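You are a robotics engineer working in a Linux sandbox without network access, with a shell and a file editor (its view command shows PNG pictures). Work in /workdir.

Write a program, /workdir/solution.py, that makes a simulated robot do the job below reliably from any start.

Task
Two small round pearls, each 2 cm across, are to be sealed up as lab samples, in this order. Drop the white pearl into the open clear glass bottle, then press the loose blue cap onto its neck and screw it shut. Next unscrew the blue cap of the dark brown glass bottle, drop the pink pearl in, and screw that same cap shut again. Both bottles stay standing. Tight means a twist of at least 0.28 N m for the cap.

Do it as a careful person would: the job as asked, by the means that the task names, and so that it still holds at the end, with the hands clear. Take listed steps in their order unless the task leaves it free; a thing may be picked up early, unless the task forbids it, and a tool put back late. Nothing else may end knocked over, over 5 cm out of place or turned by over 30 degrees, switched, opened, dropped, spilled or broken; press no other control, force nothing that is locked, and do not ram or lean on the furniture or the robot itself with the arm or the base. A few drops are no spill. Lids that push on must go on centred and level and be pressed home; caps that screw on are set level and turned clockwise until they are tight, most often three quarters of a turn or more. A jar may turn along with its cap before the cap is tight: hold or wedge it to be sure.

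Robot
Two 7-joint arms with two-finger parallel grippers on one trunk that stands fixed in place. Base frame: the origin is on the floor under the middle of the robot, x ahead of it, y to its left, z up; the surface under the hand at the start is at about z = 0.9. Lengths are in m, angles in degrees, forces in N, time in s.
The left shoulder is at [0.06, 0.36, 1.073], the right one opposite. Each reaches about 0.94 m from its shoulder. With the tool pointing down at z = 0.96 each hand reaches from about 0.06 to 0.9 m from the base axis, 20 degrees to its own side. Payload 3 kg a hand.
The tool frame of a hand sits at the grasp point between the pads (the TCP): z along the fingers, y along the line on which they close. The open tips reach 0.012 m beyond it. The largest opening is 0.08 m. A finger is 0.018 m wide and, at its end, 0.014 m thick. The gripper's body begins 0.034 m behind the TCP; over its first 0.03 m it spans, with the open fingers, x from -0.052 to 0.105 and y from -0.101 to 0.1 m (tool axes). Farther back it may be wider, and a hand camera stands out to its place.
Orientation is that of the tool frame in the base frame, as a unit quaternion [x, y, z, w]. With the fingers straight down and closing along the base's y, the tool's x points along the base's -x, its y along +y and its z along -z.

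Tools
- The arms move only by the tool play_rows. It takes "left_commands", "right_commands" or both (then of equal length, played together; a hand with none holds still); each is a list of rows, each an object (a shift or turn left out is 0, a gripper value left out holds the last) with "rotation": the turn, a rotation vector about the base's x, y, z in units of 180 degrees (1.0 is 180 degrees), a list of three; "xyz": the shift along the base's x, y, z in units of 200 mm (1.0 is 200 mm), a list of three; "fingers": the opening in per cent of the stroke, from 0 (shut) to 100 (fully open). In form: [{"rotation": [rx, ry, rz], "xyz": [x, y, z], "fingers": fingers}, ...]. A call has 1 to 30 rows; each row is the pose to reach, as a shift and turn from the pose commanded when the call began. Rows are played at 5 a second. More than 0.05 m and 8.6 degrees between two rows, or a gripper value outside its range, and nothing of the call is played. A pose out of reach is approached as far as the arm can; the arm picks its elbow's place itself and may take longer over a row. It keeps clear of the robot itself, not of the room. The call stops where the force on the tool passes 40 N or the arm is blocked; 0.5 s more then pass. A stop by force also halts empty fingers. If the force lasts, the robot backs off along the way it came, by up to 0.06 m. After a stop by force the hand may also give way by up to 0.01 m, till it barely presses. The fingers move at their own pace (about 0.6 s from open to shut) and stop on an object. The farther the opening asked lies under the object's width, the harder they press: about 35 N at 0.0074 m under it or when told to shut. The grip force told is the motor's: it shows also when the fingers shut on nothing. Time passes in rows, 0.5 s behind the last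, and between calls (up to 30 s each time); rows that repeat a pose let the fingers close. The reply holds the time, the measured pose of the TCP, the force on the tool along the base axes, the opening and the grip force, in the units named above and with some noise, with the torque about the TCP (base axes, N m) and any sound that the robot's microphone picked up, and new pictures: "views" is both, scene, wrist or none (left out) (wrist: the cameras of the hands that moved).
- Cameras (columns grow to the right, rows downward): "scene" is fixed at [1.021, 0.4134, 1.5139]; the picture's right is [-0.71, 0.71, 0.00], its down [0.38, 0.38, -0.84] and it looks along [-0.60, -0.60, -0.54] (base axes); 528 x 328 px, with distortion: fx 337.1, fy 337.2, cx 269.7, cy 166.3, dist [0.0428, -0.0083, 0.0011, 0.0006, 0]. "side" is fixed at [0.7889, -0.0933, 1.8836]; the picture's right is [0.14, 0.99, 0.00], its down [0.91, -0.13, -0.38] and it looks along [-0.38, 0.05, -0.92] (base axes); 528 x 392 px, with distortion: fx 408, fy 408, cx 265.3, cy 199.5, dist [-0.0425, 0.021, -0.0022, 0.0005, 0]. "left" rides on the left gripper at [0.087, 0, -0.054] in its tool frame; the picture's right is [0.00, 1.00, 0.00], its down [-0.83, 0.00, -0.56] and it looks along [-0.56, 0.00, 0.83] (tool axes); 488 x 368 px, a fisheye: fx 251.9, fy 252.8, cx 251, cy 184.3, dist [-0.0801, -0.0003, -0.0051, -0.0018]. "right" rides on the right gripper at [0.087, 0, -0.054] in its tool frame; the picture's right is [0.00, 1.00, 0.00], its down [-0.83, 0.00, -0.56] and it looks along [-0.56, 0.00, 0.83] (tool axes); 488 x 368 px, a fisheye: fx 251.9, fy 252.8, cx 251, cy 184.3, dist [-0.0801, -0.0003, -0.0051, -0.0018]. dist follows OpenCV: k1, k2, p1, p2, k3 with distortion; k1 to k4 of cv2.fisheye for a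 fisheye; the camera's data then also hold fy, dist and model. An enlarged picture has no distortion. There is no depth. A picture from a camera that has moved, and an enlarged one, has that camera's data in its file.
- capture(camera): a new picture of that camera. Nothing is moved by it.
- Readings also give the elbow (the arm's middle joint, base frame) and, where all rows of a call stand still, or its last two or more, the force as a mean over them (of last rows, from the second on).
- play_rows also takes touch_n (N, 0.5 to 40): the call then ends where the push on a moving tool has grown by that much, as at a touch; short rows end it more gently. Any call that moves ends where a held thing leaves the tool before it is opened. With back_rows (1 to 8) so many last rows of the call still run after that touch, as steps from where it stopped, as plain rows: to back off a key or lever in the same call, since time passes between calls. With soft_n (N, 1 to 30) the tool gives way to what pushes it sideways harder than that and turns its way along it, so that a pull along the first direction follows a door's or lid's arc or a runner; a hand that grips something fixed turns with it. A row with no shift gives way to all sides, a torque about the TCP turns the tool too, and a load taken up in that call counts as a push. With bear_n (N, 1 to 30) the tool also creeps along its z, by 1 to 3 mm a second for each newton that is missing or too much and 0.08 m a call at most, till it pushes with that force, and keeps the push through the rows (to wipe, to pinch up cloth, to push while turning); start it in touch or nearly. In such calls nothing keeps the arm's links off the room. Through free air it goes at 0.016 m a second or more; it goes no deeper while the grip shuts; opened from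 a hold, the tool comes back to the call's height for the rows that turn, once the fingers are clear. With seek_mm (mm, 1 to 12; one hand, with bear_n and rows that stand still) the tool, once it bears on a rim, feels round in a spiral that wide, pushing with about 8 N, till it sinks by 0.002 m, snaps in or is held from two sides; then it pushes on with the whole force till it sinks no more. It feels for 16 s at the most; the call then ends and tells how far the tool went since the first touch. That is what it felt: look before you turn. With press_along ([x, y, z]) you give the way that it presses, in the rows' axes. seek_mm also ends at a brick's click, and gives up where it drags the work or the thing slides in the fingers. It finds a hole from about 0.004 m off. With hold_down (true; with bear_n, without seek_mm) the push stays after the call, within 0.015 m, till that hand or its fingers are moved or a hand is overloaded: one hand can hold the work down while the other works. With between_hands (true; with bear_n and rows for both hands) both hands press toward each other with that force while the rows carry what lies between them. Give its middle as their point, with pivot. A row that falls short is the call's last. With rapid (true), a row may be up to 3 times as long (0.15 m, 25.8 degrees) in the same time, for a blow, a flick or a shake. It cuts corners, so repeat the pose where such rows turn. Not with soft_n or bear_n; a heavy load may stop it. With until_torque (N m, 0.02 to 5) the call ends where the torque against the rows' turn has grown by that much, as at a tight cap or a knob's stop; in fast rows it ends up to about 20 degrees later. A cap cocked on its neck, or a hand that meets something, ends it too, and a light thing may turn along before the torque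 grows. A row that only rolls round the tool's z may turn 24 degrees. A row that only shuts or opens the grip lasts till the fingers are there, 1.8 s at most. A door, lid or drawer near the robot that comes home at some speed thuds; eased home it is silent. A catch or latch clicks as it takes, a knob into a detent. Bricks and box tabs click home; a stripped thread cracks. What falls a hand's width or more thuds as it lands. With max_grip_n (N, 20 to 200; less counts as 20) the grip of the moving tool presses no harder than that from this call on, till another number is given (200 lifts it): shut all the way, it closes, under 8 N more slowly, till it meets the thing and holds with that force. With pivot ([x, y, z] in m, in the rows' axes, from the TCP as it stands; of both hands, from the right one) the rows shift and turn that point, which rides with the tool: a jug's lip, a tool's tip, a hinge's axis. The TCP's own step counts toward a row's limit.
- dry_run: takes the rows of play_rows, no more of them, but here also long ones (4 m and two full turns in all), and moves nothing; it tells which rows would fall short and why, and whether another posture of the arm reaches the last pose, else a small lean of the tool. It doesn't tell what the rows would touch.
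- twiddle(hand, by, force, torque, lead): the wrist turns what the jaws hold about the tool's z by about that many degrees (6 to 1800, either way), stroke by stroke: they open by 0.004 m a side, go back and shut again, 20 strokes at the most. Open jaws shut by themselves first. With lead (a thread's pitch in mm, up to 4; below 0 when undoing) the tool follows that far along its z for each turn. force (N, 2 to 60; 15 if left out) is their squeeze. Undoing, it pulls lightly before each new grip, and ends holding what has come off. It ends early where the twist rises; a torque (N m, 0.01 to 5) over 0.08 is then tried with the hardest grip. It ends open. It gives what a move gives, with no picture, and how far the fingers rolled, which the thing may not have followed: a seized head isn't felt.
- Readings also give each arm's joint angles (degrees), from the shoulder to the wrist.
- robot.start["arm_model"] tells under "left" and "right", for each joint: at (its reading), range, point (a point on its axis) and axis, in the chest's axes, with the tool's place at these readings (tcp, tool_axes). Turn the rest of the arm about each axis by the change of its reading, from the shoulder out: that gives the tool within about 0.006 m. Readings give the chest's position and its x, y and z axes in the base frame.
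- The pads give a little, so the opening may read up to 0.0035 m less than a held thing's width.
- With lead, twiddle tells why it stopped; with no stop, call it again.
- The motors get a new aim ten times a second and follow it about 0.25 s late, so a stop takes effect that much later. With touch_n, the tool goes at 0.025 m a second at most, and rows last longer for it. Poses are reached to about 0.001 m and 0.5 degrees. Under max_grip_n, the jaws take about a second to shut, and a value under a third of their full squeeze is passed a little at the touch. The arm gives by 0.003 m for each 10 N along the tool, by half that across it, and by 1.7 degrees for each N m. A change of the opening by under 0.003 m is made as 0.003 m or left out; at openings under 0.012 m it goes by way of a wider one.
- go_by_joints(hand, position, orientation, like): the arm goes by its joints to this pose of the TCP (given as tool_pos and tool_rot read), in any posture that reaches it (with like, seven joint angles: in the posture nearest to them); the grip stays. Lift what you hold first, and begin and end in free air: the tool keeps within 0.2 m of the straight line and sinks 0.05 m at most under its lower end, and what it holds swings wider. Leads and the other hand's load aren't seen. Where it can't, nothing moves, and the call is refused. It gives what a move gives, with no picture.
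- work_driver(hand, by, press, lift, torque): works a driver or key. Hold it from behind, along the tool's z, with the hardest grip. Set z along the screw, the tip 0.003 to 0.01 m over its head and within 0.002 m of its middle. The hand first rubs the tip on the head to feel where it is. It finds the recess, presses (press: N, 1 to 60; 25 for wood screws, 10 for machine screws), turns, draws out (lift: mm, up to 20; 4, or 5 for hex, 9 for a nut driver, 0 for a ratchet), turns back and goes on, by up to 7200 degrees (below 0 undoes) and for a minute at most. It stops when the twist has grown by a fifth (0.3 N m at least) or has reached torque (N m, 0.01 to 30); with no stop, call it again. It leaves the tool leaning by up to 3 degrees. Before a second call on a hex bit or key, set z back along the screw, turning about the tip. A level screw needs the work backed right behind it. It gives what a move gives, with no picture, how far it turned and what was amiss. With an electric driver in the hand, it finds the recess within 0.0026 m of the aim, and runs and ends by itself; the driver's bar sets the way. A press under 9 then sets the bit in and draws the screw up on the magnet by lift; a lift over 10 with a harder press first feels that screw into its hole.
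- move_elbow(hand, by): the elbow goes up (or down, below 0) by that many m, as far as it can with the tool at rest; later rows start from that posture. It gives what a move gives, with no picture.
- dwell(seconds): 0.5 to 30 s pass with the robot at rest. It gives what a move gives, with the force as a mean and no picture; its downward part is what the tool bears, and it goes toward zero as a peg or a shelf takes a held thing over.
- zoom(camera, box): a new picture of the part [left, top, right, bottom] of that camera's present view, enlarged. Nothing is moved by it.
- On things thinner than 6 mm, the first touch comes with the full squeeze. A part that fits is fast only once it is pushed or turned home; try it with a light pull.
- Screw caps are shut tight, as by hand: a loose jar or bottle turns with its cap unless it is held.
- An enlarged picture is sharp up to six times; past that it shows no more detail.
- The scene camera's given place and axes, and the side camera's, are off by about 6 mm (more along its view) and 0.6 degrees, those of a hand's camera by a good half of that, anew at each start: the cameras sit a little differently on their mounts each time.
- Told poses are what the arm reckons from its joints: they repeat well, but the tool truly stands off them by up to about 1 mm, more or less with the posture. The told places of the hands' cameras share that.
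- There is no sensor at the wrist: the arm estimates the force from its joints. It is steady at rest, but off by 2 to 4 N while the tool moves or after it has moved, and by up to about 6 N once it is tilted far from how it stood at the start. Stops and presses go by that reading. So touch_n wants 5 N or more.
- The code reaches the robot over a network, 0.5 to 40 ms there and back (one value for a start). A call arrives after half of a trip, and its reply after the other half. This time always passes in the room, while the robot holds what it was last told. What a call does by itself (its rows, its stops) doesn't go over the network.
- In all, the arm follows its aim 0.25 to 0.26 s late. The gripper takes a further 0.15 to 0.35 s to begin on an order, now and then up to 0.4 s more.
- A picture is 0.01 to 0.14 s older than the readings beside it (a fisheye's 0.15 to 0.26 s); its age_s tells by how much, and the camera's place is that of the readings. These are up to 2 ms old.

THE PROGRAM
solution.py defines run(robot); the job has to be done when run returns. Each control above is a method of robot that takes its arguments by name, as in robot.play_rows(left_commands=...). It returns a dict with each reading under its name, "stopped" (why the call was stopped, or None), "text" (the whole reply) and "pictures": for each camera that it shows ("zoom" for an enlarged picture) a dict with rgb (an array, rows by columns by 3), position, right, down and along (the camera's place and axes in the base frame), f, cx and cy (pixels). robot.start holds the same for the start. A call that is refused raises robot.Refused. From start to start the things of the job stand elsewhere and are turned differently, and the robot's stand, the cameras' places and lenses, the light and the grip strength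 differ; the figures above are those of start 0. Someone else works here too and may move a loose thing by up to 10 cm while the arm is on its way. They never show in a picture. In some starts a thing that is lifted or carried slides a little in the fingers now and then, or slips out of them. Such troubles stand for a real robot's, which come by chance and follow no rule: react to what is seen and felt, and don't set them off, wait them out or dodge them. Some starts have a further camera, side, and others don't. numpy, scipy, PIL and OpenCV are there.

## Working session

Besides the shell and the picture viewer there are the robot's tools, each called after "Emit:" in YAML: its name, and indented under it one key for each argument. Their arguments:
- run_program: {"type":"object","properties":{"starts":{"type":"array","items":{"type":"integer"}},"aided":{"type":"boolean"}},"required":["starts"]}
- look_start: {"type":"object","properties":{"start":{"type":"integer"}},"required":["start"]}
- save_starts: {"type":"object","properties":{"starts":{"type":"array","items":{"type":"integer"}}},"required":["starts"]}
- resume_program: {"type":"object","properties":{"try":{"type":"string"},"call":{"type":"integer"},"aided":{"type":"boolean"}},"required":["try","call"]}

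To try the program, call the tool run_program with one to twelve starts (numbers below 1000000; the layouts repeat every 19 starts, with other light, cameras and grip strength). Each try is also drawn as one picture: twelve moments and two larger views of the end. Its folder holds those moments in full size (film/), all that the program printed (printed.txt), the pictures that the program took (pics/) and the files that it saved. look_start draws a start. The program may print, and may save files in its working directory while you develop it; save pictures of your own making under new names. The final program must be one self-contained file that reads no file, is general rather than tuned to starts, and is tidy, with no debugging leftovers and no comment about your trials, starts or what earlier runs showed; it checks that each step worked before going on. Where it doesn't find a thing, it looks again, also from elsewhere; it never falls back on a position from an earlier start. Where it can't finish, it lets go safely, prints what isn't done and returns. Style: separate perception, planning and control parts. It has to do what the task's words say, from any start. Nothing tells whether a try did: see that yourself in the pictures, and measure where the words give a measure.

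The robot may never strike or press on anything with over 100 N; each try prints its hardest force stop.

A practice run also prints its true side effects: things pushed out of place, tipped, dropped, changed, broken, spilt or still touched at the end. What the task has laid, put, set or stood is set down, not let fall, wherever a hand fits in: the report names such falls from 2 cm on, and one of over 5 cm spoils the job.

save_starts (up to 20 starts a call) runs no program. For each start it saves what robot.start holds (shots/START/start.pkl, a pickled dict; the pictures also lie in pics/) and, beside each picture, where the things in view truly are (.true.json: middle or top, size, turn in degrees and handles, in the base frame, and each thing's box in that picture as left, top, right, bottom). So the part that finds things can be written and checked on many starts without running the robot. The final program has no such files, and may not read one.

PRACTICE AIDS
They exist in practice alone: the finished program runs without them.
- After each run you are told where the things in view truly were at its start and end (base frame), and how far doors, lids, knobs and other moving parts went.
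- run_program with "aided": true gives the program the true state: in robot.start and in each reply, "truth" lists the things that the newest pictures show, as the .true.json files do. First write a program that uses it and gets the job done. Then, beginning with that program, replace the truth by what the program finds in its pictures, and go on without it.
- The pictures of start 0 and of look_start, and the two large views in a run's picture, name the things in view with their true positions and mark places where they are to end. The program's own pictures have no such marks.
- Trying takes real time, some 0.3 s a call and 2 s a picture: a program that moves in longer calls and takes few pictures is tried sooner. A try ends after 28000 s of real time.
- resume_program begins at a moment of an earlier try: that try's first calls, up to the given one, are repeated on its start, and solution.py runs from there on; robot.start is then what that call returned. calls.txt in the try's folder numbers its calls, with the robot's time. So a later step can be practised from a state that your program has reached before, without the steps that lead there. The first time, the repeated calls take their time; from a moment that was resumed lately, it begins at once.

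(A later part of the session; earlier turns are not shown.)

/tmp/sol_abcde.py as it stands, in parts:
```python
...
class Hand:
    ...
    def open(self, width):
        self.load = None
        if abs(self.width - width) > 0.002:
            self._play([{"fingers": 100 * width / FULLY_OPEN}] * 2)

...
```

Emit:
run_program:
  starts: [0,2,3,4,6,7,8,10,11,14,16,17]
  aided: true

```text
start 0: the program ran to its end; ended at 840 s after 534 calls; force stops 0; side effects: lab bottle is still touched; picture: runs/029_start0/film.png
truly, at the start (base frame, m): coin pearl middle [0.678, -0.248, 0.906], turned -150.0 degrees; lab bottle top [0.639, -0.084, 0.905], turned 58.0 degrees; lab bottle middle [0.639, -0.084, 0.968], turned 58.0 degrees; lab bottle middle [0.545, 0.092, 0.968], turned 141.0 degrees; coin pearl middle [0.747, 0.054, 0.906], turned 135.0 degrees; lab bottle top [0.545, 0.092, 0.905], turned 141.0 degrees; cap middle [0.545, 0.092, 1.029], turned 141.0 degrees
truly, at the end (base frame, m): coin pearl middle [0.678, -0.248, 0.906], turned -150.0 degrees; lab bottle top [0.639, -0.084, 0.905], turned 58.0 degrees; lab bottle middle [0.639, -0.084, 0.968], turned 58.0 degrees; lab bottle middle [0.545, 0.092, 0.968], turned 140.0 degrees; coin pearl middle [0.747, 0.054, 0.906], turned 135.0 degrees; lab bottle top [0.545, 0.092, 0.905], turned 140.0 degrees; cap middle [0.546, 0.092, 1.031], turned -8.0 degrees; cap middle [0.71, -0.17, 0.913], turned 90.0 degrees; flat-nose pliers moving handle middle [0.868, 0.154, 0.905], turned to 5.0 degrees (shut 0.0, open 30.0); flat-nose pliers middle [0.857, 0.183, 0.905], turned 170.0 degrees; round-nose pliers moving handle middle [0.876, 0.239, 0.905], turned to 5.0 degrees (shut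 0.0, open 30.0); round-nose pliers middle [0.854, 0.264, 0.905], turned -175.0 degrees; resin pendant middle [0.84, -0.14, 0.902], turned 90.0 degrees; bead mat middle [0.93, 0.004, 0.902], turned 90.0 degrees; resin pendant middle [0.915, -0.14, 0.902], turned 90.0 degrees
truly, parts that move: flat-nose pliers moving handle turns from 0 (shut) to 30 (open) degrees: 5 at the start, 5 to 5 on the way, 5 at the end; round-nose pliers moving handle turns from 0 (shut) to 30 (open) degrees: 5 at the start, 5 to 5 on the way, 5 at the end
calls 534 robot time 840.4 real 2186

start 2: the program ran to its end; ended at 832 s after 532 calls; force stops 0; side effects: lab bottle is still touched; picture: runs/029_start2/film.png
truly, at the start (base frame, m): coin pearl middle [0.626, -0.377, 0.906], turned -141.0 degrees; lab bottle top [0.585, -0.212, 0.905], turned 98.0 degrees; lab bottle middle [0.585, -0.212, 0.968], turned 98.0 degrees; lab bottle middle [0.608, -0.009, 0.968], turned -160.0 degrees; coin pearl middle [0.798, 0.313, 0.906], turned -51.0 degrees; lab bottle top [0.608, -0.009, 0.905], turned -160.0 degrees; cap middle [0.608, -0.009, 1.029], turned -160.0 degrees; cap middle [0.71, -0.32, 0.913], turned 90.0 degrees; resin bear keyring middle [0.832, -0.41, 0.915], turned 83.0 degrees; dice keyring middle [0.826, -0.472, 0.909], turned 83.0 degrees
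truly, at the end (base frame, m): coin pearl middle [0.626, -0.377, 0.906], turned -141.0 degrees; lab bottle top [0.585, -0.212, 0.905], turned 98.0 degrees; lab bottle middle [0.585, -0.212, 0.968], turned 98.0 degrees; lab bottle middle [0.609, -0.008, 0.968], turned -155.0 degrees; coin pearl middle [0.798, 0.313, 0.906], turned -51.0 degrees; lab bottle top [0.609, -0.008, 0.905], turned -155.0 degrees; cap middle [0.609, -0.008, 1.031], turned 47.0 degrees; flat-nose pliers moving handle middle [0.822, 0.05, 0.905], turned to 5.0 degrees (shut 0.0, open 30.0); flat-nose pliers middle [0.812, 0.078, 0.905], turned 170.0 degrees; round-nose pliers moving handle middle [0.83, 0.135, 0.905], turned to 5.0 degrees (shut 0.0, open 30.0); round-nose pliers middle [0.808, 0.16, 0.905], turned -175.0 degrees; bead mat middle [0.884, -0.1, 0.902], turned 90.0 degrees; cap middle [0.71, -0.32, 0.913], turned 90.0 degrees; resin pendant middle [0.84, -0.29, 0.902], turned 90.0 degrees; weighing dish middle [0.974, 0.02, 0.914], turned 90.0 degrees; resin pendant middle [0.915, -0.29, 0.902], turned 90.0 degrees
truly, parts that move: flat-nose pliers moving handle turns from 0 (shut) to 30 (open) degrees: 5 at the start, 5 to 5 on the way, 5 at the end; round-nose pliers moving handle turns from 0 (shut) to 30 (open) degrees: 5 at the start, 5 to 5 on the way, 5 at the end
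calls 532 robot time 831.7 real 2145

start 3: the program ran to its end; ended at 880 s after 568 calls; force stops 0; side effects: lab bottle is still touched; picture: runs/029_start3/film.png
truly, at the start (base frame, m): coin pearl middle [0.605, -0.115, 0.906], turned 147.0 degrees; lab bottle top [0.569, -0.324, 0.905], turned 48.0 degrees; lab bottle middle [0.569, -0.324, 0.968], turned 48.0 degrees; lab bottle middle [0.625, 0.354, 0.968], turned -88.0 degrees; coin pearl middle [0.651, 0.25, 0.906], turned 90.0 degrees; lab bottle top [0.625, 0.354, 0.905], turned -88.0 degrees; cap middle [0.625, 0.354, 1.029], turned -88.0 degrees; cap middle [0.71, -0.22, 0.913], turned 90.0 degrees
truly, at the end (base frame, m): coin pearl middle [0.605, -0.115, 0.906], turned 147.0 degrees; lab bottle top [0.569, -0.324, 0.905], turned 48.0 degrees; lab bottle middle [0.569, -0.324, 0.968], turned 48.0 degrees; lab bottle middle [0.624, 0.355, 0.968], turned -87.0 degrees; coin pearl middle [0.651, 0.25, 0.906], turned 90.0 degrees; cap middle [0.625, 0.354, 1.031], turned 127.0 degrees; round-nose pliers middle [0.765, 0.26, 0.905], turned -175.0 degrees; round-nose pliers moving handle middle [0.787, 0.235, 0.905], turned to 5.0 degrees (shut 0.0, open 30.0); flat-nose pliers middle [0.769, 0.178, 0.905], turned 170.0 degrees; flat-nose pliers moving handle middle [0.779, 0.15, 0.905], turned to 5.0 degrees (shut 0.0, open 30.0); blank pendant middle [0.92, 0.37, 0.901], turned 175.0 degrees; blank pendant middle [0.92, 0.42, 0.901], turned 176.0 degrees; blank pendant middle [0.92, 0.47, 0.901], turned -173.0 degrees; blank pendant middle [0.92, 0.52, 0.901], turned 171.0 degrees; cap middle [0.66, 0.01, 0.913], turned 60.0 degrees; weighing dish middle [0.931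, 0.12, 0.914], turned 90.0 degrees
truly, parts that move: round-nose pliers moving handle turns from 0 (shut) to 30 (open) degrees: 5 at the start, 5 to 5 on the way, 5 at the end; flat-nose pliers moving handle turns from 0 (shut) to 30 (open) degrees: 5 at the start, 5 to 5 on the way, 5 at the end
calls 568 robot time 880.1 real 2135

start 4: the program ran to its end; ended at 265 s after 195 calls; force stops 0; side effects: lab bottle is still touched; lab bottle/cap is still touched; picture: runs/029_start4/film.png
truly, at the start (base frame, m): coin pearl middle [0.599, -0.108, 0.906], turned 122.0 degrees; lab bottle top [0.572, 0.087, 0.905], turned -51.0 degrees; lab bottle middle [0.572, 0.087, 0.968], turned -51.0 degrees; lab bottle middle [0.62, 0.343, 0.968], turned 110.0 degrees; coin pearl middle [0.873, 0.126, 0.906], turned -68.0 degrees; lab bottle top [0.62, 0.343, 0.905], turned 110.0 degrees; cap middle [0.62, 0.343, 1.029], turned 110.0 degrees; cap middle [0.71, -0.17, 0.913], turned 90.0 degrees
truly, at the end (base frame, m): coin pearl middle [0.599, -0.108, 0.906], turned 122.0 degrees; lab bottle top [0.572, 0.087, 0.905], turned -51.0 degrees; lab bottle middle [0.572, 0.087, 0.968], turned -51.0 degrees; lab bottle middle [0.617, 0.346, 0.969], turned 111.0 degrees; coin pearl middle [0.873, 0.126, 0.906], turned -68.0 degrees; cap middle [0.616, 0.349, 1.032], turned -46.0 degrees; round-nose pliers middle [0.883, 0.31, 0.905], turned -175.0 degrees; round-nose pliers moving handle middle [0.905, 0.285, 0.905], turned to 5.0 degrees (shut 0.0, open 30.0); flat-nose pliers middle [0.887, 0.228, 0.905], turned 170.0 degrees; blank pendant middle [0.92, 0.42, 0.901], turned 175.0 degrees; flat-nose pliers moving handle middle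 [0.897, 0.2, 0.905], turned to 5.0 degrees (shut 0.0, open 30.0); blank pendant middle [0.92, 0.47, 0.901], turned 176.0 degrees; blank pendant middle [0.92, 0.52, 0.901], turned -173.0 degrees; cap middle [0.66, -0.02, 0.913], turned 75.0 degrees; blank pendant middle [0.92, 0.57, 0.901], turned 171.0 degrees
truly, parts that move: round-nose pliers moving handle turns from 0 (shut) to 30 (open) degrees: 5 at the start, 5 to 5 on the way, 5 at the end; flat-nose pliers moving handle turns from 0 (shut) to 30 (open) degrees: 5 at the start, 5 to 5 on the way, 5 at the end; eyelet press lever turns from 0 (shut) to 65 (open) degrees: -0 at the start, -0 to -0 on the way, -0 at the end
calls 195 robot time 265.3 real 613

start 6: the program ran to its end; ended at 753 s after 509 calls; force stops 0; side effects: lab bottle was pushed out of place; lab bottle is still touched; lab bottle/cap is still touched; picture: runs/029_start6/film.png
truly, at the start (base frame, m): coin pearl middle [0.599, -0.16, 0.906], turned -108.0 degrees; lab bottle middle [0.533, -0.066, 0.968], turned -17.0 degrees; lab bottle middle [0.682, -0.044, 0.968], turned -174.0 degrees; coin pearl middle [0.748, 0.412, 0.906], turned 28.0 degrees; cap middle [0.682, -0.044, 1.029], turned -174.0 degrees; cap middle [0.71, -0.22, 0.913], turned 90.0 degrees
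truly, at the end (base frame, m): coin pearl middle [0.599, -0.16, 0.906], turned -108.0 degrees; lab bottle top [0.585, 0.008, 0.905], turned -11.0 degrees; lab bottle middle [0.585, 0.008, 0.968], turned -11.0 degrees; lab bottle middle [0.623, 0.156, 0.969], turned -174.0 degrees; coin pearl middle [0.748, 0.412, 0.906], turned 28.0 degrees; lab bottle top [0.624, 0.157, 0.906], turned -174.0 degrees; cap middle [0.623, 0.155, 1.031], turned 33.0 degrees; flat-nose pliers moving handle middle [0.801, 0.15, 0.905], turned to 5.0 degrees (shut 0.0, open 30.0); flat-nose pliers middle [0.791, 0.178, 0.905], turned 170.0 degrees; round-nose pliers moving handle middle [0.809, 0.235, 0.905], turned to 5.0 degrees (shut 0.0, open 30.0); round-nose pliers middle [0.787, 0.26, 0.905], turned -175.0 degrees; bead mat middle [0.863, 0.0, 0.902], turned 90.0 degrees; weighing dish middle [0.953, 0.12, 0.914], turned 90.0 degrees; blank pendant middle [0.92, 0.37, 0.901], turned 175.0 degrees; cap middle [0.71, -0.22, 0.913], turned 90.0 degrees; blank pendant middle [0.92, 0.42, 0.901], turned 176.0 degrees
truly, parts that move: flat-nose pliers moving handle turns from 0 (shut) to 30 (open) degrees: 5 at the start, 5 to 5 on the way, 5 at the end; round-nose pliers moving handle turns from 0 (shut) to 30 (open) degrees: 5 at the start, 5 to 5 on the way, 5 at the end
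Trying to p: the clear bottle is not where it was seen.
calls 509 robot time 753.1 real 1929

start 7: the program ran to its end; ended at 230 s after 134 calls; force stops 0; side effects: lab bottle was pushed out of place; picture: runs/029_start7/film.png
truly, at the start (base frame, m): coin pearl middle [0.623, 0.078, 0.906], turned 122.0 degrees; lab bottle top [0.745, -0.047, 0.905], turned 161.0 degrees; lab bottle middle [0.745, -0.047, 0.968], turned 161.0 degrees; lab bottle middle [0.722, 0.098, 0.968], turned -66.0 degrees; coin pearl middle [0.816, 0.395, 0.906], turned 158.0 degrees; cap middle [0.722, 0.098, 1.029], turned -66.0 degrees
truly, at the end (base frame, m): coin pearl middle [0.623, 0.078, 0.906], turned 122.0 degrees; lab bottle top [0.745, -0.047, 0.905], turned 161.0 degrees; lab bottle middle [0.745, -0.047, 0.968], turned 161.0 degrees; lab bottle middle [0.692, 0.252, 0.968], turned -66.0 degrees; coin pearl middle [0.816, 0.395, 0.906], turned 158.0 degrees; lab bottle top [0.692, 0.252, 0.905], turned -66.0 degrees; cap middle [0.692, 0.252, 1.029], turned -66.0 degrees
truly, parts that move: flat-nose pliers moving handle turns from 0 (shut) to 30 (open) degrees: 5 at the start, 5 to 5 on the way, 5 at the end; round-nose pliers moving handle turns from 0 (shut) to 30 (open) degrees: 5 at the start, 5 to 5 on the way, 5 at the end
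Traceback (most recent call last):
  File "solution.py", line 1778, in run
    _main(_Spy(robot))
    ~~~~~^^^^^^^^^^^^^
  File "solution.py", line 1790, in _main
    h=job.hold(job.brown);way=job.reach_top(h,job.brown);h.advance(way.stops[-1],way.rot,guarded=True)
  File "solution.py", line 1731, in g
    r = f(self, *a, **k)
  File "solution.py", line 1523, in hold
    raise Mishap(f"there is no room to hold the {bottle.name}")
<run_path>.Mishap: there is no room to hold the brown bottle

calls 134 robot time 228.3 real 711

start 8: the program ran to its end; ended at 826 s after 532 calls; force stops 0; side effects: lab bottle is still touched; picture: runs/029_start8/film.png
truly, at the start (base frame, m): coin pearl middle [0.52, -0.216, 0.906], turned 121.0 degrees; lab bottle top [0.663, -0.046, 0.905], turned 12.0 degrees; lab bottle middle [0.663, -0.046, 0.968], turned 12.0 degrees; lab bottle middle [0.573, 0.186, 0.968], turned -65.0 degrees; coin pearl middle [0.826, 0.383, 0.906], turned 172.0 degrees; lab bottle top [0.573, 0.186, 0.905], turned -65.0 degrees; cap middle [0.573, 0.186, 1.029], turned -65.0 degrees; cap middle [0.71, -0.17, 0.913], turned 90.0 degrees
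truly, at the end (base frame, m): coin pearl middle [0.52, -0.216, 0.906], turned 121.0 degrees; lab bottle top [0.663, -0.046, 0.905], turned 12.0 degrees; lab bottle middle [0.663, -0.046, 0.968], turned 12.0 degrees; lab bottle middle [0.574, 0.186, 0.968], turned -69.0 degrees; coin pearl middle [0.826, 0.383, 0.906], turned 172.0 degrees; cap middle [0.574, 0.186, 1.031], turned 148.0 degrees; flat-nose pliers moving handle middle [0.794, 0.2, 0.905], turned to 5.0 degrees (shut 0.0, open 30.0); flat-nose pliers middle [0.783, 0.229, 0.905], turned 170.0 degrees; round-nose pliers moving handle middle [0.802, 0.285, 0.905], turned to 5.0 degrees (shut 0.0, open 30.0); round-nose pliers middle [0.78, 0.31, 0.905], turned -175.0 degrees; bead mat middle [0.856, 0.05, 0.902], turned 90.0 degrees; weighing dish middle [0.946, 0.17, 0.914], turned 90.0 degrees; cap middle [0.71, -0.17, 0.913], turned 90.0 degrees; blank pendant middle [0.92, 0.42, 0.901], turned 175.0 degrees; resin pendant middle [0.84, -0.14, 0.902], turned 90.0 degrees
truly, parts that move: flat-nose pliers moving handle turns from 0 (shut) to 30 (open) degrees: 5 at the start, 5 to 5 on the way, 5 at the end; round-nose pliers moving handle turns from 0 (shut) to 30 (open) degrees: 5 at the start, 5 to 5 on the way, 5 at the end
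calls 532 robot time 826.3 real 2054

start 10: the program ran to its end; ended at 237 s after 154 calls; force stops 0; side effects: lab bottle was pushed out of place; picture: runs/029_start10/film.png
truly, at the start (base frame, m): coin pearl middle [0.61, -0.231, 0.906], turned -158.0 degrees; lab bottle top [0.545, -0.161, 0.905], turned -90.0 degrees; lab bottle middle [0.545, -0.161, 0.968], turned -90.0 degrees; lab bottle middle [0.567, 0.27, 0.968], turned 93.0 degrees; coin pearl middle [0.868, 0.167, 0.906], turned -150.0 degrees; lab bottle top [0.567, 0.27, 0.905], turned 93.0 degrees; cap middle [0.567, 0.27, 1.029], turned 93.0 degrees; cap middle [0.71, -0.17, 0.913], turned 90.0 degrees
truly, at the end (base frame, m): coin pearl middle [0.61, -0.231, 0.906], turned -158.0 degrees; lab bottle top [0.639, -0.121, 0.905], turned -92.0 degrees; lab bottle middle [0.639, -0.121, 0.968], turned -92.0 degrees; lab bottle middle [0.627, 0.069, 0.968], turned 93.0 degrees; coin pearl middle [0.868, 0.167, 0.906], turned -150.0 degrees; lab bottle top [0.627, 0.069, 0.905], turned 93.0 degrees
truly, parts that move: flat-nose pliers moving handle turns from 0 (shut) to 30 (open) degrees: 5 at the start, 5 to 5 on the way, 5 at the end; round-nose pliers moving handle turns from 0 (shut) to 30 (open) degrees: 5 at the start, 5 to 5 on the way, 5 at the end
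Trying to p: the clear bottle is not where it was seen.
Traceback (most recent call last):
  File "solution.py", line 1778, in run
    _main(_Spy(robot))
    ~~~~~^^^^^^^^^^^^^
  File "solution.py", line 1790, in _main
    h=job.hold(job.brown);way=job.reach_top(h,job.brown);h.advance(way.stops[-1],way.rot,guarded=True)
  File "solution.py", line 1731, in g
    r = f(self, *a, **k)
  File "solution.py", line 1523, in hold
    raise Mishap(f"there is no room to hold the {bottle.name}")
<run_path>.Mishap: there is no room to hold the brown bottle

calls 154 robot time 236.0 real 1277

start 11: the program ran to its end; ended at 822 s after 532 calls; force stops 0; side effects: lab bottle is still touched; picture: runs/029_start11/film.png
truly, at the start (base frame, m): coin pearl middle [0.601, -0.006, 0.906], turned -175.0 degrees; lab bottle top [0.714, -0.072, 0.905], turned 77.0 degrees; lab bottle middle [0.714, -0.072, 0.968], turned 77.0 degrees; lab bottle middle [0.604, 0.107, 0.968], turned 117.0 degrees; coin pearl middle [0.822, 0.38, 0.906], turned 70.0 degrees; lab bottle top [0.604, 0.107, 0.905], turned 117.0 degrees; cap middle [0.604, 0.107, 1.029], turned 117.0 degrees; cap middle [0.71, -0.27, 0.913], turned 90.0 degrees
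truly, at the end (base frame, m): coin pearl middle [0.601, -0.006, 0.906], turned -175.0 degrees; lab bottle top [0.714, -0.072, 0.905], turned 77.0 degrees; lab bottle middle [0.714, -0.072, 0.968], turned 77.0 degrees; lab bottle middle [0.604, 0.107, 0.968], turned 120.0 degrees; coin pearl middle [0.822, 0.38, 0.906], turned 70.0 degrees; lab bottle top [0.604, 0.107, 0.905], turned 120.0 degrees; cap middle [0.604, 0.108, 1.031], turned -38.0 degrees; flat-nose pliers moving handle middle [0.838, 0.1, 0.905], turned to 5.0 degrees (shut 0.0, open 30.0); flat-nose pliers middle [0.828, 0.128, 0.905], turned 170.0 degrees; round-nose pliers moving handle middle [0.846, 0.185, 0.905], turned to 5.0 degrees (shut 0.0, open 30.0); round-nose pliers middle [0.824, 0.21, 0.905], turned -175.0 degrees; bead mat middle [0.9, -0.05, 0.902], turned 90.0 degrees; blank pendant middle [0.92, 0.32, 0.901], turned 175.0 degrees; weighing dish middle [0.99, 0.07, 0.914], turned 90.0 degrees; cap middle [0.71, -0.27, 0.913], turned 90.0 degrees; blank pendant middle [0.92, 0.37, 0.901], turned 176.0 degrees
truly, parts that move: flat-nose pliers moving handle turns from 0 (shut) to 30 (open) degrees: 5 at the start, 5 to 5 on the way, 5 at the end; round-nose pliers moving handle turns from 0 (shut) to 30 (open) degrees: 5 at the start, 5 to 5 on the way, 5 at the end
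calls 532 robot time 822.0 real 1993

start 14: the program ran to its end; ended at 826 s after 555 calls; force stops 0; side effects: lab bottle is still touched; picture: runs/029_start14/film.png
truly, at the start (base frame, m): coin pearl middle [0.672, -0.088, 0.906], turned -34.0 degrees; lab bottle top [0.542, -0.091, 0.905], turned 65.0 degrees; lab bottle middle [0.542, -0.091, 0.968], turned 65.0 degrees; lab bottle middle [0.539, 0.218, 0.968], turned 5.0 degrees; coin pearl middle [0.826, 0.34, 0.906], turned -92.0 degrees; lab bottle top [0.539, 0.218, 0.905], turned 5.0 degrees; cap middle [0.539, 0.218, 1.029], turned 5.0 degrees; cap middle [0.71, -0.22, 0.913], turned 90.0 degrees; resin pendant middle [0.84, -0.19, 0.902], turned 90.0 degrees; resin bear keyring middle [0.832, -0.31, 0.915], turned 83.0 degrees
truly, at the end (base frame, m): coin pearl middle [0.672, -0.088, 0.906], turned -34.0 degrees; lab bottle top [0.542, -0.091, 0.905], turned 65.0 degrees; lab bottle middle [0.542, -0.091, 0.968], turned 65.0 degrees; lab bottle middle [0.539, 0.218, 0.968], turned 5.0 degrees; coin pearl middle [0.826, 0.34, 0.906], turned -92.0 degrees; cap middle [0.539, 0.218, 1.031], turned -133.0 degrees; round-nose pliers middle [0.854, 0.229, 0.905], turned -175.0 degrees; round-nose pliers moving handle middle [0.876, 0.204, 0.905], turned to 5.0 degrees (shut 0.0, open 30.0); flat-nose pliers middle [0.858, 0.148, 0.905], turned 170.0 degrees; flat-nose pliers moving handle middle [0.868, 0.119, 0.905], turned to 5.0 degrees (shut 0.0, open 30.0); blank pendant middle [0.92, 0.37, 0.901], turned 175.0 degrees; blank pendant middle [0.92, 0.42, 0.901], turned 176.0 degrees
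truly, parts that move: round-nose pliers moving handle turns from 0 (shut) to 30 (open) degrees: 5 at the start, 5 to 5 on the way, 5 at the end; flat-nose pliers moving handle turns from 0 (shut) to 30 (open) degrees: 5 at the start, 5 to 5 on the way, 5 at the end
calls 555 robot time 825.8 real 2021

start 16: the program ran to its end; ended at 138 s after 101 calls; force stops 0; side effects: none; picture: runs/029_start16/film.png
truly, at the start (base frame, m): coin pearl middle [0.543, -0.166, 0.906], turned -113.0 degrees; lab bottle middle [0.623, 0.063, 0.968], turned -99.0 degrees; lab bottle middle [0.687, -0.048, 0.968], turned 96.0 degrees; coin pearl middle [0.857, 0.392, 0.906], turned 134.0 degrees; lab bottle top [0.687, -0.048, 0.905], turned 96.0 degrees; cap middle [0.687, -0.048, 1.029], turned 96.0 degrees
truly, at the end (base frame, m): coin pearl middle [0.543, -0.166, 0.906], turned -113.0 degrees; lab bottle top [0.623, 0.063, 0.905], turned -99.0 degrees; lab bottle middle [0.623, 0.063, 0.968], turned -99.0 degrees; lab bottle middle [0.687, -0.048, 0.968], turned 96.0 degrees; coin pearl middle [0.857, 0.392, 0.906], turned 134.0 degrees; lab bottle top [0.687, -0.048, 0.905], turned 96.0 degrees; cap middle [0.687, -0.048, 1.029], turned 96.0 degrees; cap middle [0.676, -0.135, 0.917], turned -16.0 degrees; resin bear keyring middle [0.832, -0.26, 0.915], turned 83.0 degrees; dice keyring middle [0.826, -0.322, 0.909], turned 83.0 degrees; resin pendant middle [0.84, -0.14, 0.902], turned 90.0 degrees; swivel clasp middle [0.829, -0.384, 0.903], turned 84.0 degrees; resin pendant middle [0.915, -0.14, 0.902], turned 90.0 degrees; leather fob middle [0.95, -0.24, 0.902], turned -175.0 degrees; flower charm middle [0.829, -0.446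, 0.904], turned 89.0 degrees; leather fob middle [0.95, -0.295, 0.902], turned -173.0 degrees
truly, parts that move: flat-nose pliers moving handle turns from 0 (shut) to 30 (open) degrees: 5 at the start, 5 to 5 on the way, 5 at the end; round-nose pliers moving handle turns from 0 (shut) to 30 (open) degrees: 5 at the start, 5 to 5 on the way, 5 at the end
Traceback (most recent call last):
  File "solution.py", line 1778, in run
    _main(_Spy(robot))
    ~~~~~^^^^^^^^^^^^^
  File "solution.py", line 1790, in _main
    h=job.hold(job.brown);way=job.reach_top(h,job.brown);h.advance(way.stops[-1],way.rot,guarded=True)
  File "solution.py", line 1731, in g
    r = f(self, *a, **k)
  File "solution.py", line 1521, in hold
    self.make_room(bottle)
    ~~~~~~~~~~~~~~^^^^^^^^
  File "solution.py", line 1491, in make_room
    return self.shift(hand, cap)
           ~~~~~~~~~~^^^^^^^^^^^
  File "solution.py", line 1473, in shift
    self.pick(hand, cap)
    ~~~~~~~~~^^^^^^^^^^^
  File "solution.py", line 1731, in g
    r = f(self, *a, **k)
  File "solution.py", line 1431, in pick
    hand.back_out()
    ~~~~~~~~~~~~~^^
  File "solution.py", line 1138, in back_out
    self.move(self.way_out[-1], pace=(0.02, 8))
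    ~~~~~~~~~^^^^^^^^^^^^^^^^^^^^^^^^^^^^^^^^^^
  File "solution.py", line 1115, in move
    return self.step(pos - self.pos, spin, **options)
           ~~~~~~~~~^^^^^^^^^^^^^^^^^^^^^^^^^^^^^^^^^
  File "solution.py", line 1110, in step
    return self._play([{"xyz": (shift * k / count / 0.2).tolist(), "rotation": (spin * k / count / 180).tolist()}
           ~~~~~~~~~~^^^^^^^^^^^^^^^^^^^^^^^^^^^^^^^^^^^^^^^^^^^^^^^^^^^^^^^^^^^^^^^^^^^^^^^^^^^^^^^^^^^^^^^^^^^^
  File "solution.py", line 1104, in _play
    return self._call(self.robot.play_rows, **{f"{self.side}_commands": rows}, **options)
           ~~~~~~~~~~^^^^^^^^^^^^^^^^^^^^^^^^^^^^^^^^^^^^^^^^^^^^^^^^^^^^^^^^^^^^^^^^^^^^
  File "solution.py", line 1100, in _call
    raise Mishap(f"the {self.side} hand was stopped: {reply['stopped']}")
<run_path>.Mishap: the right hand was stopped: stopped in row 7 (right hand): the held thing left the tool; the commanded pose is now the measured one

calls 101 robot time 138.2 real 324

start 17: the program ran to its end; ended at 826 s after 534 calls; force stops 0; side effects: lab bottle is still touched; picture: runs/029_start17/film.png
truly, at the start (base frame, m): coin pearl middle [0.566, -0.138, 0.906], turned 156.0 degrees; lab bottle top [0.581, -0.261, 0.905], turned -112.0 degrees; lab bottle middle [0.581, -0.261, 0.968], turned -112.0 degrees; lab bottle middle [0.575, 0.213, 0.968], turned -102.0 degrees; coin pearl middle [0.764, 0.327, 0.906], turned 114.0 degrees; lab bottle top [0.575, 0.213, 0.905], turned -102.0 degrees; cap middle [0.575, 0.213, 1.029], turned -102.0 degrees; round-nose pliers middle [0.77, 0.26, 0.905], turned -175.0 degrees; round-nose pliers moving handle middle [0.792, 0.235, 0.905], turned to 5.0 degrees (shut 0.0, open 30.0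); flat-nose pliers middle [0.774, 0.178, 0.905], turned 170.0 degrees; flat-nose pliers moving handle middle [0.784, 0.15, 0.905], turned to 5.0 degrees (shut 0.0, open 30.0)
truly, at the end (base frame, m): coin pearl middle [0.566, -0.138, 0.906], turned 156.0 degrees; lab bottle top [0.581, -0.261, 0.905], turned -112.0 degrees; lab bottle middle [0.581, -0.261, 0.968], turned -112.0 degrees; lab bottle middle [0.575, 0.212, 0.968], turned -97.0 degrees; coin pearl middle [0.764, 0.327, 0.906], turned 114.0 degrees; cap middle [0.575, 0.212, 1.031], turned 103.0 degrees; round-nose pliers moving handle middle [0.792, 0.235, 0.905], turned to 5.0 degrees (shut 0.0, open 30.0); flat-nose pliers middle [0.774, 0.178, 0.905], turned 170.0 degrees; flat-nose pliers moving handle middle [0.784, 0.15, 0.905], turned to 5.0 degrees (shut 0.0, open 30.0); round-nose pliers middle [0.77, 0.26, 0.905], turned -175.0 degrees; bead mat middle [0.846, 0.0, 0.902], turned 90.0 degrees; weighing dish middle [0.936, 0.12, 0.914], turned 90.0 degrees; blank pendant middle [0.92, 0.37, 0.901], turned 175.0 degrees; blank pendant middle [0.92, 0.42, 0.901], turned 176.0 degrees; blank pendant middle [0.92, 0.47, 0.901], turned -173.0 degrees
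truly, parts that move: round-nose pliers moving handle turns from 0 (shut) to 30 (open) degrees: 5 at the start, 5 to 5 on the way, 5 at the end; flat-nose pliers moving handle turns from 0 (shut) to 30 (open) degrees: 5 at the start, 5 to 5 on the way, 5 at the end
calls 534 robot time 826.0 real 2100
```

```bash
cd /workdir && cat > dev/cyc.py <<'EOF'
import re,glob,sys,collections,numpy as np
R=[]
for f in sorted(glob.glob('/workdir/runs/%s*/log.txt'%sys.argv[1])):
    for line in open(f):
        if 'CYC' in line:
            t=line.split('CYC')[1].split();d={k:float(v) for k,v in zip(t[::2],t[1::2])};d['run']=f.split('/')[-2];d['call']=line.split()[0][1:];R.append(d)
            if d['drag']>4 or abs(d['shift'])>0.8 or d['w2']<0.0594: print(d['run'],line.strip())
        elif 'REMEDY' in line: print('      ',line.strip()[:170])
C=collections.defaultdict(lambda:[0,0])
for d in R:
    for k in (('dz',d['dz']),('f',d['f']),('dx',round(abs(d['dx'])))):
        C[k][0]+=1;C[k][1]+=d['drag']>4
print(len(R),sorted(C.items()))
ok=[d for d in R if d['drag']<=4]
for k in ('shift','w2','df'): print(k,np.percentile([d[k] for d in ok],[0,1,50,99,100]))
EOF
python3 dev/cyc.py 029
```

```text
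029_start0 [171 248s] CYC dz 6 dx -2.3 f 20 side -1 w 0.0460 shift 1.1 w2 0.0600 df -6.6 drag 0
029_start0 [316 489s] CYC dz 0 dx 0.4 f 20 side -1 w 0.0460 shift 1.1 w2 0.0598 df -5.1 drag 0
029_start0 [414 647s] CYC dz 0 dx -2.2 f 20 side -1 w 0.0462 shift 1.0 w2 0.0603 df -5.4 drag 0
029_start11 [396 604s] CYC dz 12 dx -1.8 f 20 side -1 w 0.0461 shift -1.0 w2 0.0601 df -0.9 drag 0
029_start14 [108 133s] CYC dz 3 dx -2.2 f 20 side -1 w 0.0471 shift -0.9 w2 0.0601 df 0.4 drag 0
029_start14 [170 230s] CYC dz 0 dx -0.1 f 20 side 1 w 0.0455 shift -0.9 w2 0.0603 df 0.5 drag 0
029_start14 [276 396s] CYC dz 3 dx -1.9 f 200 side 1 w 0.0463 shift -2.2 w2 0.0595 df -9.5 drag 12
       [280 400s] REMEDY shear 0.0 [('cap', [0.54, 0.218, 1.031], -179.0, 1), ('lab', [0.539, 0.218, 0.968], 5.0, 1)]
029_start14 [355 517s] CYC dz 0 dx -1.2 f 20 side 1 w 0.0468 shift -1.1 w2 0.0598 df -0.3 drag 0
029_start14 [428 630s] CYC dz 0 dx -0.7 f 20 side 1 w 0.0460 shift -1.0 w2 0.0598 df -3.3 drag 0
029_start14 [454 670s] CYC dz 6 dx 2.2 f 20 side 1 w 0.0468 shift -1.1 w2 0.0598 df -0.8 drag 0
029_start17 [183 255s] CYC dz 9 dx 2.1 f 20 side 1 w 0.0460 shift -1.1 w2 0.0600 df 0.2 drag 0
029_start17 [216 309s] CYC dz 3 dx 1.1 f 20 side 1 w 0.0460 shift -0.9 w2 0.0600 df -2.7 drag 0
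029_start17 [249 361s] CYC dz 12 dx -2.0 f 200 side 1 w 0.0455 shift -1.1 w2 0.0596 df -3.4 drag 0
029_start2 [388 600s] CYC dz 12 dx 2.4 f 200 side -1 w 0.0458 shift -1.0 w2 0.0598 df -0.3 drag 0
029_start3 [127 171s] CYC dz 3 dx 2.4 f 20 side 1 w 0.0464 shift 1.4 w2 0.0604 df 1.6 drag 0
029_start3 [320 484s] CYC dz 0 dx -2.5 f 20 side 1 w 0.0456 shift 1.0 w2 0.0596 df 1.9 drag 0
029_start3 [450 692s] CYC dz 9 dx 2.5 f 200 side 1 w 0.0452 shift 0.9 w2 0.0604 df 3.2 drag 0
029_start3 [520 803s] CYC dz 9 dx 0.9 f 200 side -1 w 0.0460 shift 1.1 w2 0.0600 df -4.5 drag 0
029_start4 [159 226s] CYC dz 3 dx -1.7 f 200 side 1 w 0.0461 shift 3.2 w2 0.0592 df 10.8 drag 12
       [162 229s] REMEDY down 12.0 [('cap', [0.618, 0.347, 1.032], -45.0, 2), ('lab', [0.618, 0.345, 0.969], 111.0, 2)]
       [166 232s] REMEDY shear 12.0 [('cap', [0.615, 0.348, 1.032], -45.0, 2), ('lab', [0.617, 0.346, 0.969], 111.0, 2)]
       [173 240s] REMEDY wide 12.0 [('cap', [0.617, 0.351, 1.032], -45.0, 4), ('lab', [0.618, 0.347, 0.97], 111.0, 4)]
       [177 246s] REMEDY regrip 12.0 [('cap', [0.617, 0.349, 1.032], -45.0, 3), ('lab', [0.618, 0.346, 0.969], 111.0, 3)]
       [180 248s] REMEDY down 11.0 [('cap', [0.617, 0.348, 1.032], -46.0, 3), ('lab', [0.618, 0.345, 0.969], 111.0, 3)]
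       [184 252s] REMEDY shear 11.0 [('cap', [0.615, 0.348, 1.032], -46.0, 3), ('lab', [0.617, 0.345, 0.969], 111.0, 3)]
       [191 259s] REMEDY wide 12.0 [('cap', [0.616, 0.35, 1.032], -46.0, 3), ('lab', [0.617, 0.347, 0.969], 111.0, 3)]
       [195 265s] REMEDY regrip 11.0 [('cap', [0.616, 0.349, 1.032], -46.0, 3), ('lab', [0.617, 0.346, 0.969], 111.0, 3)]
029_start6 [146 204s] CYC dz 9 dx -2.4 f 200 side 1 w 0.0461 shift -1.0 w2 0.0600 df -0.6 drag 0
029_start6 [155 217s] CYC dz 0 dx -2.1 f 20 side 1 w 0.0467 shift -1.1 w2 0.0597 df 3.8 drag 0
029_start6 [164 231s] CYC dz 3 dx 1.2 f 20 side 1 w 0.0465 shift -0.9 w2 0.0605 df -0.3 drag 0
029_start6 [189 271s] CYC dz 12 dx 0.2 f 20 side 1 w 0.0463 shift -1.0 w2 0.0603 df 2.9 drag 0
029_start6 [198 285s] CYC dz 6 dx -0.0 f 20 side 1 w 0.0466 shift -0.9 w2 0.0596 df 3.4 drag 0
029_start6 [219 320s] CYC dz 12 dx -1.9 f 200 side -1 w 0.0458 shift -1.2 w2 0.0598 df 1.3 drag 0
029_start6 [224 328s] CYC dz 6 dx -1.7 f 20 side 1 w 0.0461 shift -1.1 w2 0.0600 df 1.4 drag 0
029_start6 [249 368s] CYC dz 3 dx 0.1 f 20 side 1 w 0.0470 shift -1.2 w2 0.0600 df 0.2 drag 0
029_start6 [258 382s] CYC dz 6 dx -0.6 f 20 side 1 w 0.0470 shift -1.1 w2 0.0600 df 0.8 drag 0
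029_start6 [267 396s] CYC dz 0 dx -2.2 f 20 side 1 w 0.0468 shift -1.0 w2 0.0598 df 5.4 drag 0
029_start6 [276 409s] CYC dz 3 dx 1.5 f 20 side 1 w 0.0470 shift -0.9 w2 0.0600 df 1.0 drag 0
029_start6 [293 436s] CYC dz 9 dx -0.5 f 200 side 1 w 0.0458 shift -1.2 w2 0.0598 df 5.2 drag 0
029_start6 [306 457s] CYC dz 6 dx 2.0 f 20 side -1 w 0.0467 shift 1.0 w2 0.0597 df 1.3 drag 0
029_start6 [319 477s] CYC dz 3 dx 2.5 f 200 side 1 w 0.0469 shift -1.3 w2 0.0599 df 2.6 drag 0
029_start6 [336 504s] CYC dz 6 dx 2.4 f 20 side 1 w 0.0469 shift -0.9 w2 0.0599 df 2.3 drag 0
029_start6 [361 542s] CYC dz 6 dx -0.0 f 200 side 1 w 0.0467 shift -0.9 w2 0.0597 df 4.8 drag 0
029_start6 [378 569s] CYC dz 3 dx -2.3 f 200 side 1 w 0.0467 shift -0.9 w2 0.0597 df -0.8 drag 0
029_start6 [404 608s] CYC dz 3 dx 1.7 f 20 side 1 w 0.0458 shift -1.1 w2 0.0598 df 3.3 drag 0
029_start6 [413 622s] CYC dz 12 dx -1.3 f 200 side 1 w 0.0460 shift -1.3 w2 0.0600 df 0.5 drag 0
029_start6 [422 636s] CYC dz 12 dx -0.8 f 200 side 1 w 0.0455 shift -1.2 w2 0.0605 df 4.0 drag 0
029_start6 [464 702s] CYC dz 6 dx 2.2 f 20 side 1 w 0.0470 shift -1.2 w2 0.0600 df 2.6 drag 0
029_start6 [473 716s] CYC dz 3 dx -1.1 f 200 side 1 w 0.0459 shift -2.5 w2 0.0592 df -7.5 drag 12
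       [477 719s] REMEDY shear 13.0 [('cap', [0.623, 0.157, 1.031], 34.0, 1), ('lab', [0.624, 0.158, 0.968], -174.0, 1)]
       [481 724s] REMEDY regrip 13.0 [('cap', [0.623, 0.155, 1.032], 34.0, 1), ('lab', [0.624, 0.156, 0.969], -174.0, 1)]
       [484 727s] REMEDY down 12.0 [('cap', [0.623, 0.156, 1.031], 33.0, 1), ('lab', [0.624, 0.157, 0.969], -174.0, 1)]
       [491 734s] REMEDY wide 12.0 [('cap', [0.623, 0.155, 1.032], 33.0, 2), ('lab', [0.624, 0.157, 0.969], -174.0, 2)]
       [495 737s] REMEDY shear 12.0 [('cap', [0.622, 0.156, 1.032], 33.0, 2), ('lab', [0.624, 0.158, 0.969], -174.0, 2)]
       [499 743s] REMEDY regrip 12.0 [('cap', [0.623, 0.155, 1.032], 33.0, 2), ('lab', [0.624, 0.157, 0.969], -174.0, 2)]
       [502 745s] REMEDY down 12.0 [('cap', [0.623, 0.155, 1.032], 33.0, 2), ('lab', [0.624, 0.157, 0.969], -174.0, 2)]
       [509 753s] REMEDY wide 12.0 [('cap', [0.623, 0.155, 1.031], 33.0, 1), ('lab', [0.623, 0.156, 0.969], -174.0, 1)]
029_start8 [396 605s] CYC dz 9 dx -1.1 f 200 side -1 w 0.0463 shift -1.0 w2 0.0601 df 3.8 drag 0
848 [(('dx', 0), [192, 0]), (('dx', 1), [324, 1]), (('dx', 2), [332, 2]), (('dz', 0.0), [185, 0]), (('dz', 3.0), [164, 3]), (('dz', 6.0), [161, 0]), (('dz', 9.0), [166, 0]), (('dz', 12.0), [172, 0]), (('f', 20.0), [555, 0]), (('f', 200.0), [293, 3])]
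shift [-1.3 -1.1  0.   0.8  1.4]
w2 [0.0595 0.0595 0.0599 0.0605 0.0606]
df [-7.7   -5.812  0.5    5.556  6.3  ]
```

```bash
cd /workdir && for s in 6 7 10; do echo == $s; grep ">> \|<< appr\|PRINT" runs/029_start$s/log.txt | grep -v "regrip\|search\|has_moved" | cut -c1-110 | head -60 | tail -42; done
```

```text
== 6
[0 0s] >> let_go
[2 4s] >> survey clear bottle brown bottle cap white pearl pink pearl
[11 6s] >> calibrate left
[11 6s] >> approach left clear bottle
[17 12s] << approach cost 1.2 az -60 tilt -0
[23 19s] PRINT Trying to p: the clear bottle is not where it was seen.
[23 19s] >> let_go
[25 23s] >> survey clear bottle brown bottle cap white pearl pink pearl
[35 24s] >> calibrate left
[35 24s] >> approach left clear bottle
[41 32s] << approach cost 1.1 az -30 tilt -0
[54 49s] >> calibrate right
[54 49s] >> approach right clear bottle
[60 55s] << approach cost 1.1 az 30 tilt -0
[73 72s] >> let_go
[73 72s] >> survey brown bottle
[82 74s] >> hold brown bottle
[82 74s] >> carry brown bottle
[82 74s] >> approach right brown bottle
[89 112s] << approach cost 15.2 az 15 tilt -0
[99 136s] >> survey brown bottle
[107 137s] >> approach left brown bottle
[115 151s] << approach cost 9.6 az 130 tilt 86
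[120 160s] >> approach right brown bottle
[128 170s] << approach cost 4.6 az 130 tilt -0
== 7
[0 0s] >> let_go
[2 4s] >> survey clear bottle brown bottle cap white pearl pink pearl
[11 6s] >> calibrate left
[11 6s] >> approach left brown bottle
[18 15s] << approach cost 1.2 az -30 tilt -0
[31 32s] >> calibrate right
[31 32s] >> approach right clear bottle
[38 39s] << approach cost 1.9 az 30 tilt -0
[52 58s] >> let_go
[52 58s] >> survey brown bottle
[61 60s] >> hold brown bottle
[61 60s] >> carry brown bottle
[61 60s] >> approach left brown bottle
[68 97s] << approach cost 10.2 az -30 tilt -0
[77 114s] >> survey brown bottle
[85 115s] >> carry brown bottle
[85 115s] >> approach left brown bottle
[92 154s] << approach cost 9.5 az -30 tilt -0
[102 173s] >> survey brown bottle
[110 174s] >> carry brown bottle
[110 174s] >> approach left brown bottle
[117 211s] << approach cost 8.4 az -15 tilt -0
[126 227s] >> survey brown bottle
[134 228s] PRINT Traceback (most recent call last):
== 10
[0 0s] >> let_go
[2 3s] >> survey clear bottle brown bottle cap white pearl pink pearl
[11 5s] >> calibrate left
[11 5s] >> approach left brown bottle
[17 11s] << approach cost 0.6 az -30 tilt -0
[30 27s] >> calibrate right
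[30 27s] >> approach right clear bottle
[36 31s] << approach cost 0.7 az 30 tilt -0
[42 37s] PRINT Trying to p: the clear bottle is not where it was seen.
[42 37s] >> let_go
[44 41s] >> survey clear bottle brown bottle cap white pearl pink pearl
[55 43s] >> calibrate right
[55 43s] >> approach right clear bottle
[61 51s] << approach cost 0.9 az 30 tilt -0
[74 68s] >> let_go
[74 68s] >> survey brown bottle
[82 69s] >> hold brown bottle
[82 69s] >> carry brown bottle
[82 69s] >> approach left brown bottle
[89 106s] << approach cost 9.1 az -15 tilt -0
[98 124s] >> survey brown bottle
[106 125s] >> carry brown bottle
[106 125s] >> approach left brown bottle
[113 162s] << approach cost 7.9 az -30 tilt -0
[122 179s] >> survey brown bottle
[130 180s] >> carry brown bottle
[130 180s] >> approach left brown bottle
[137 218s] << approach cost 7.6 az -30 tilt -0
[146 235s] >> survey brown bottle
[154 236s] PRINT Traceback (most recent call last):
```

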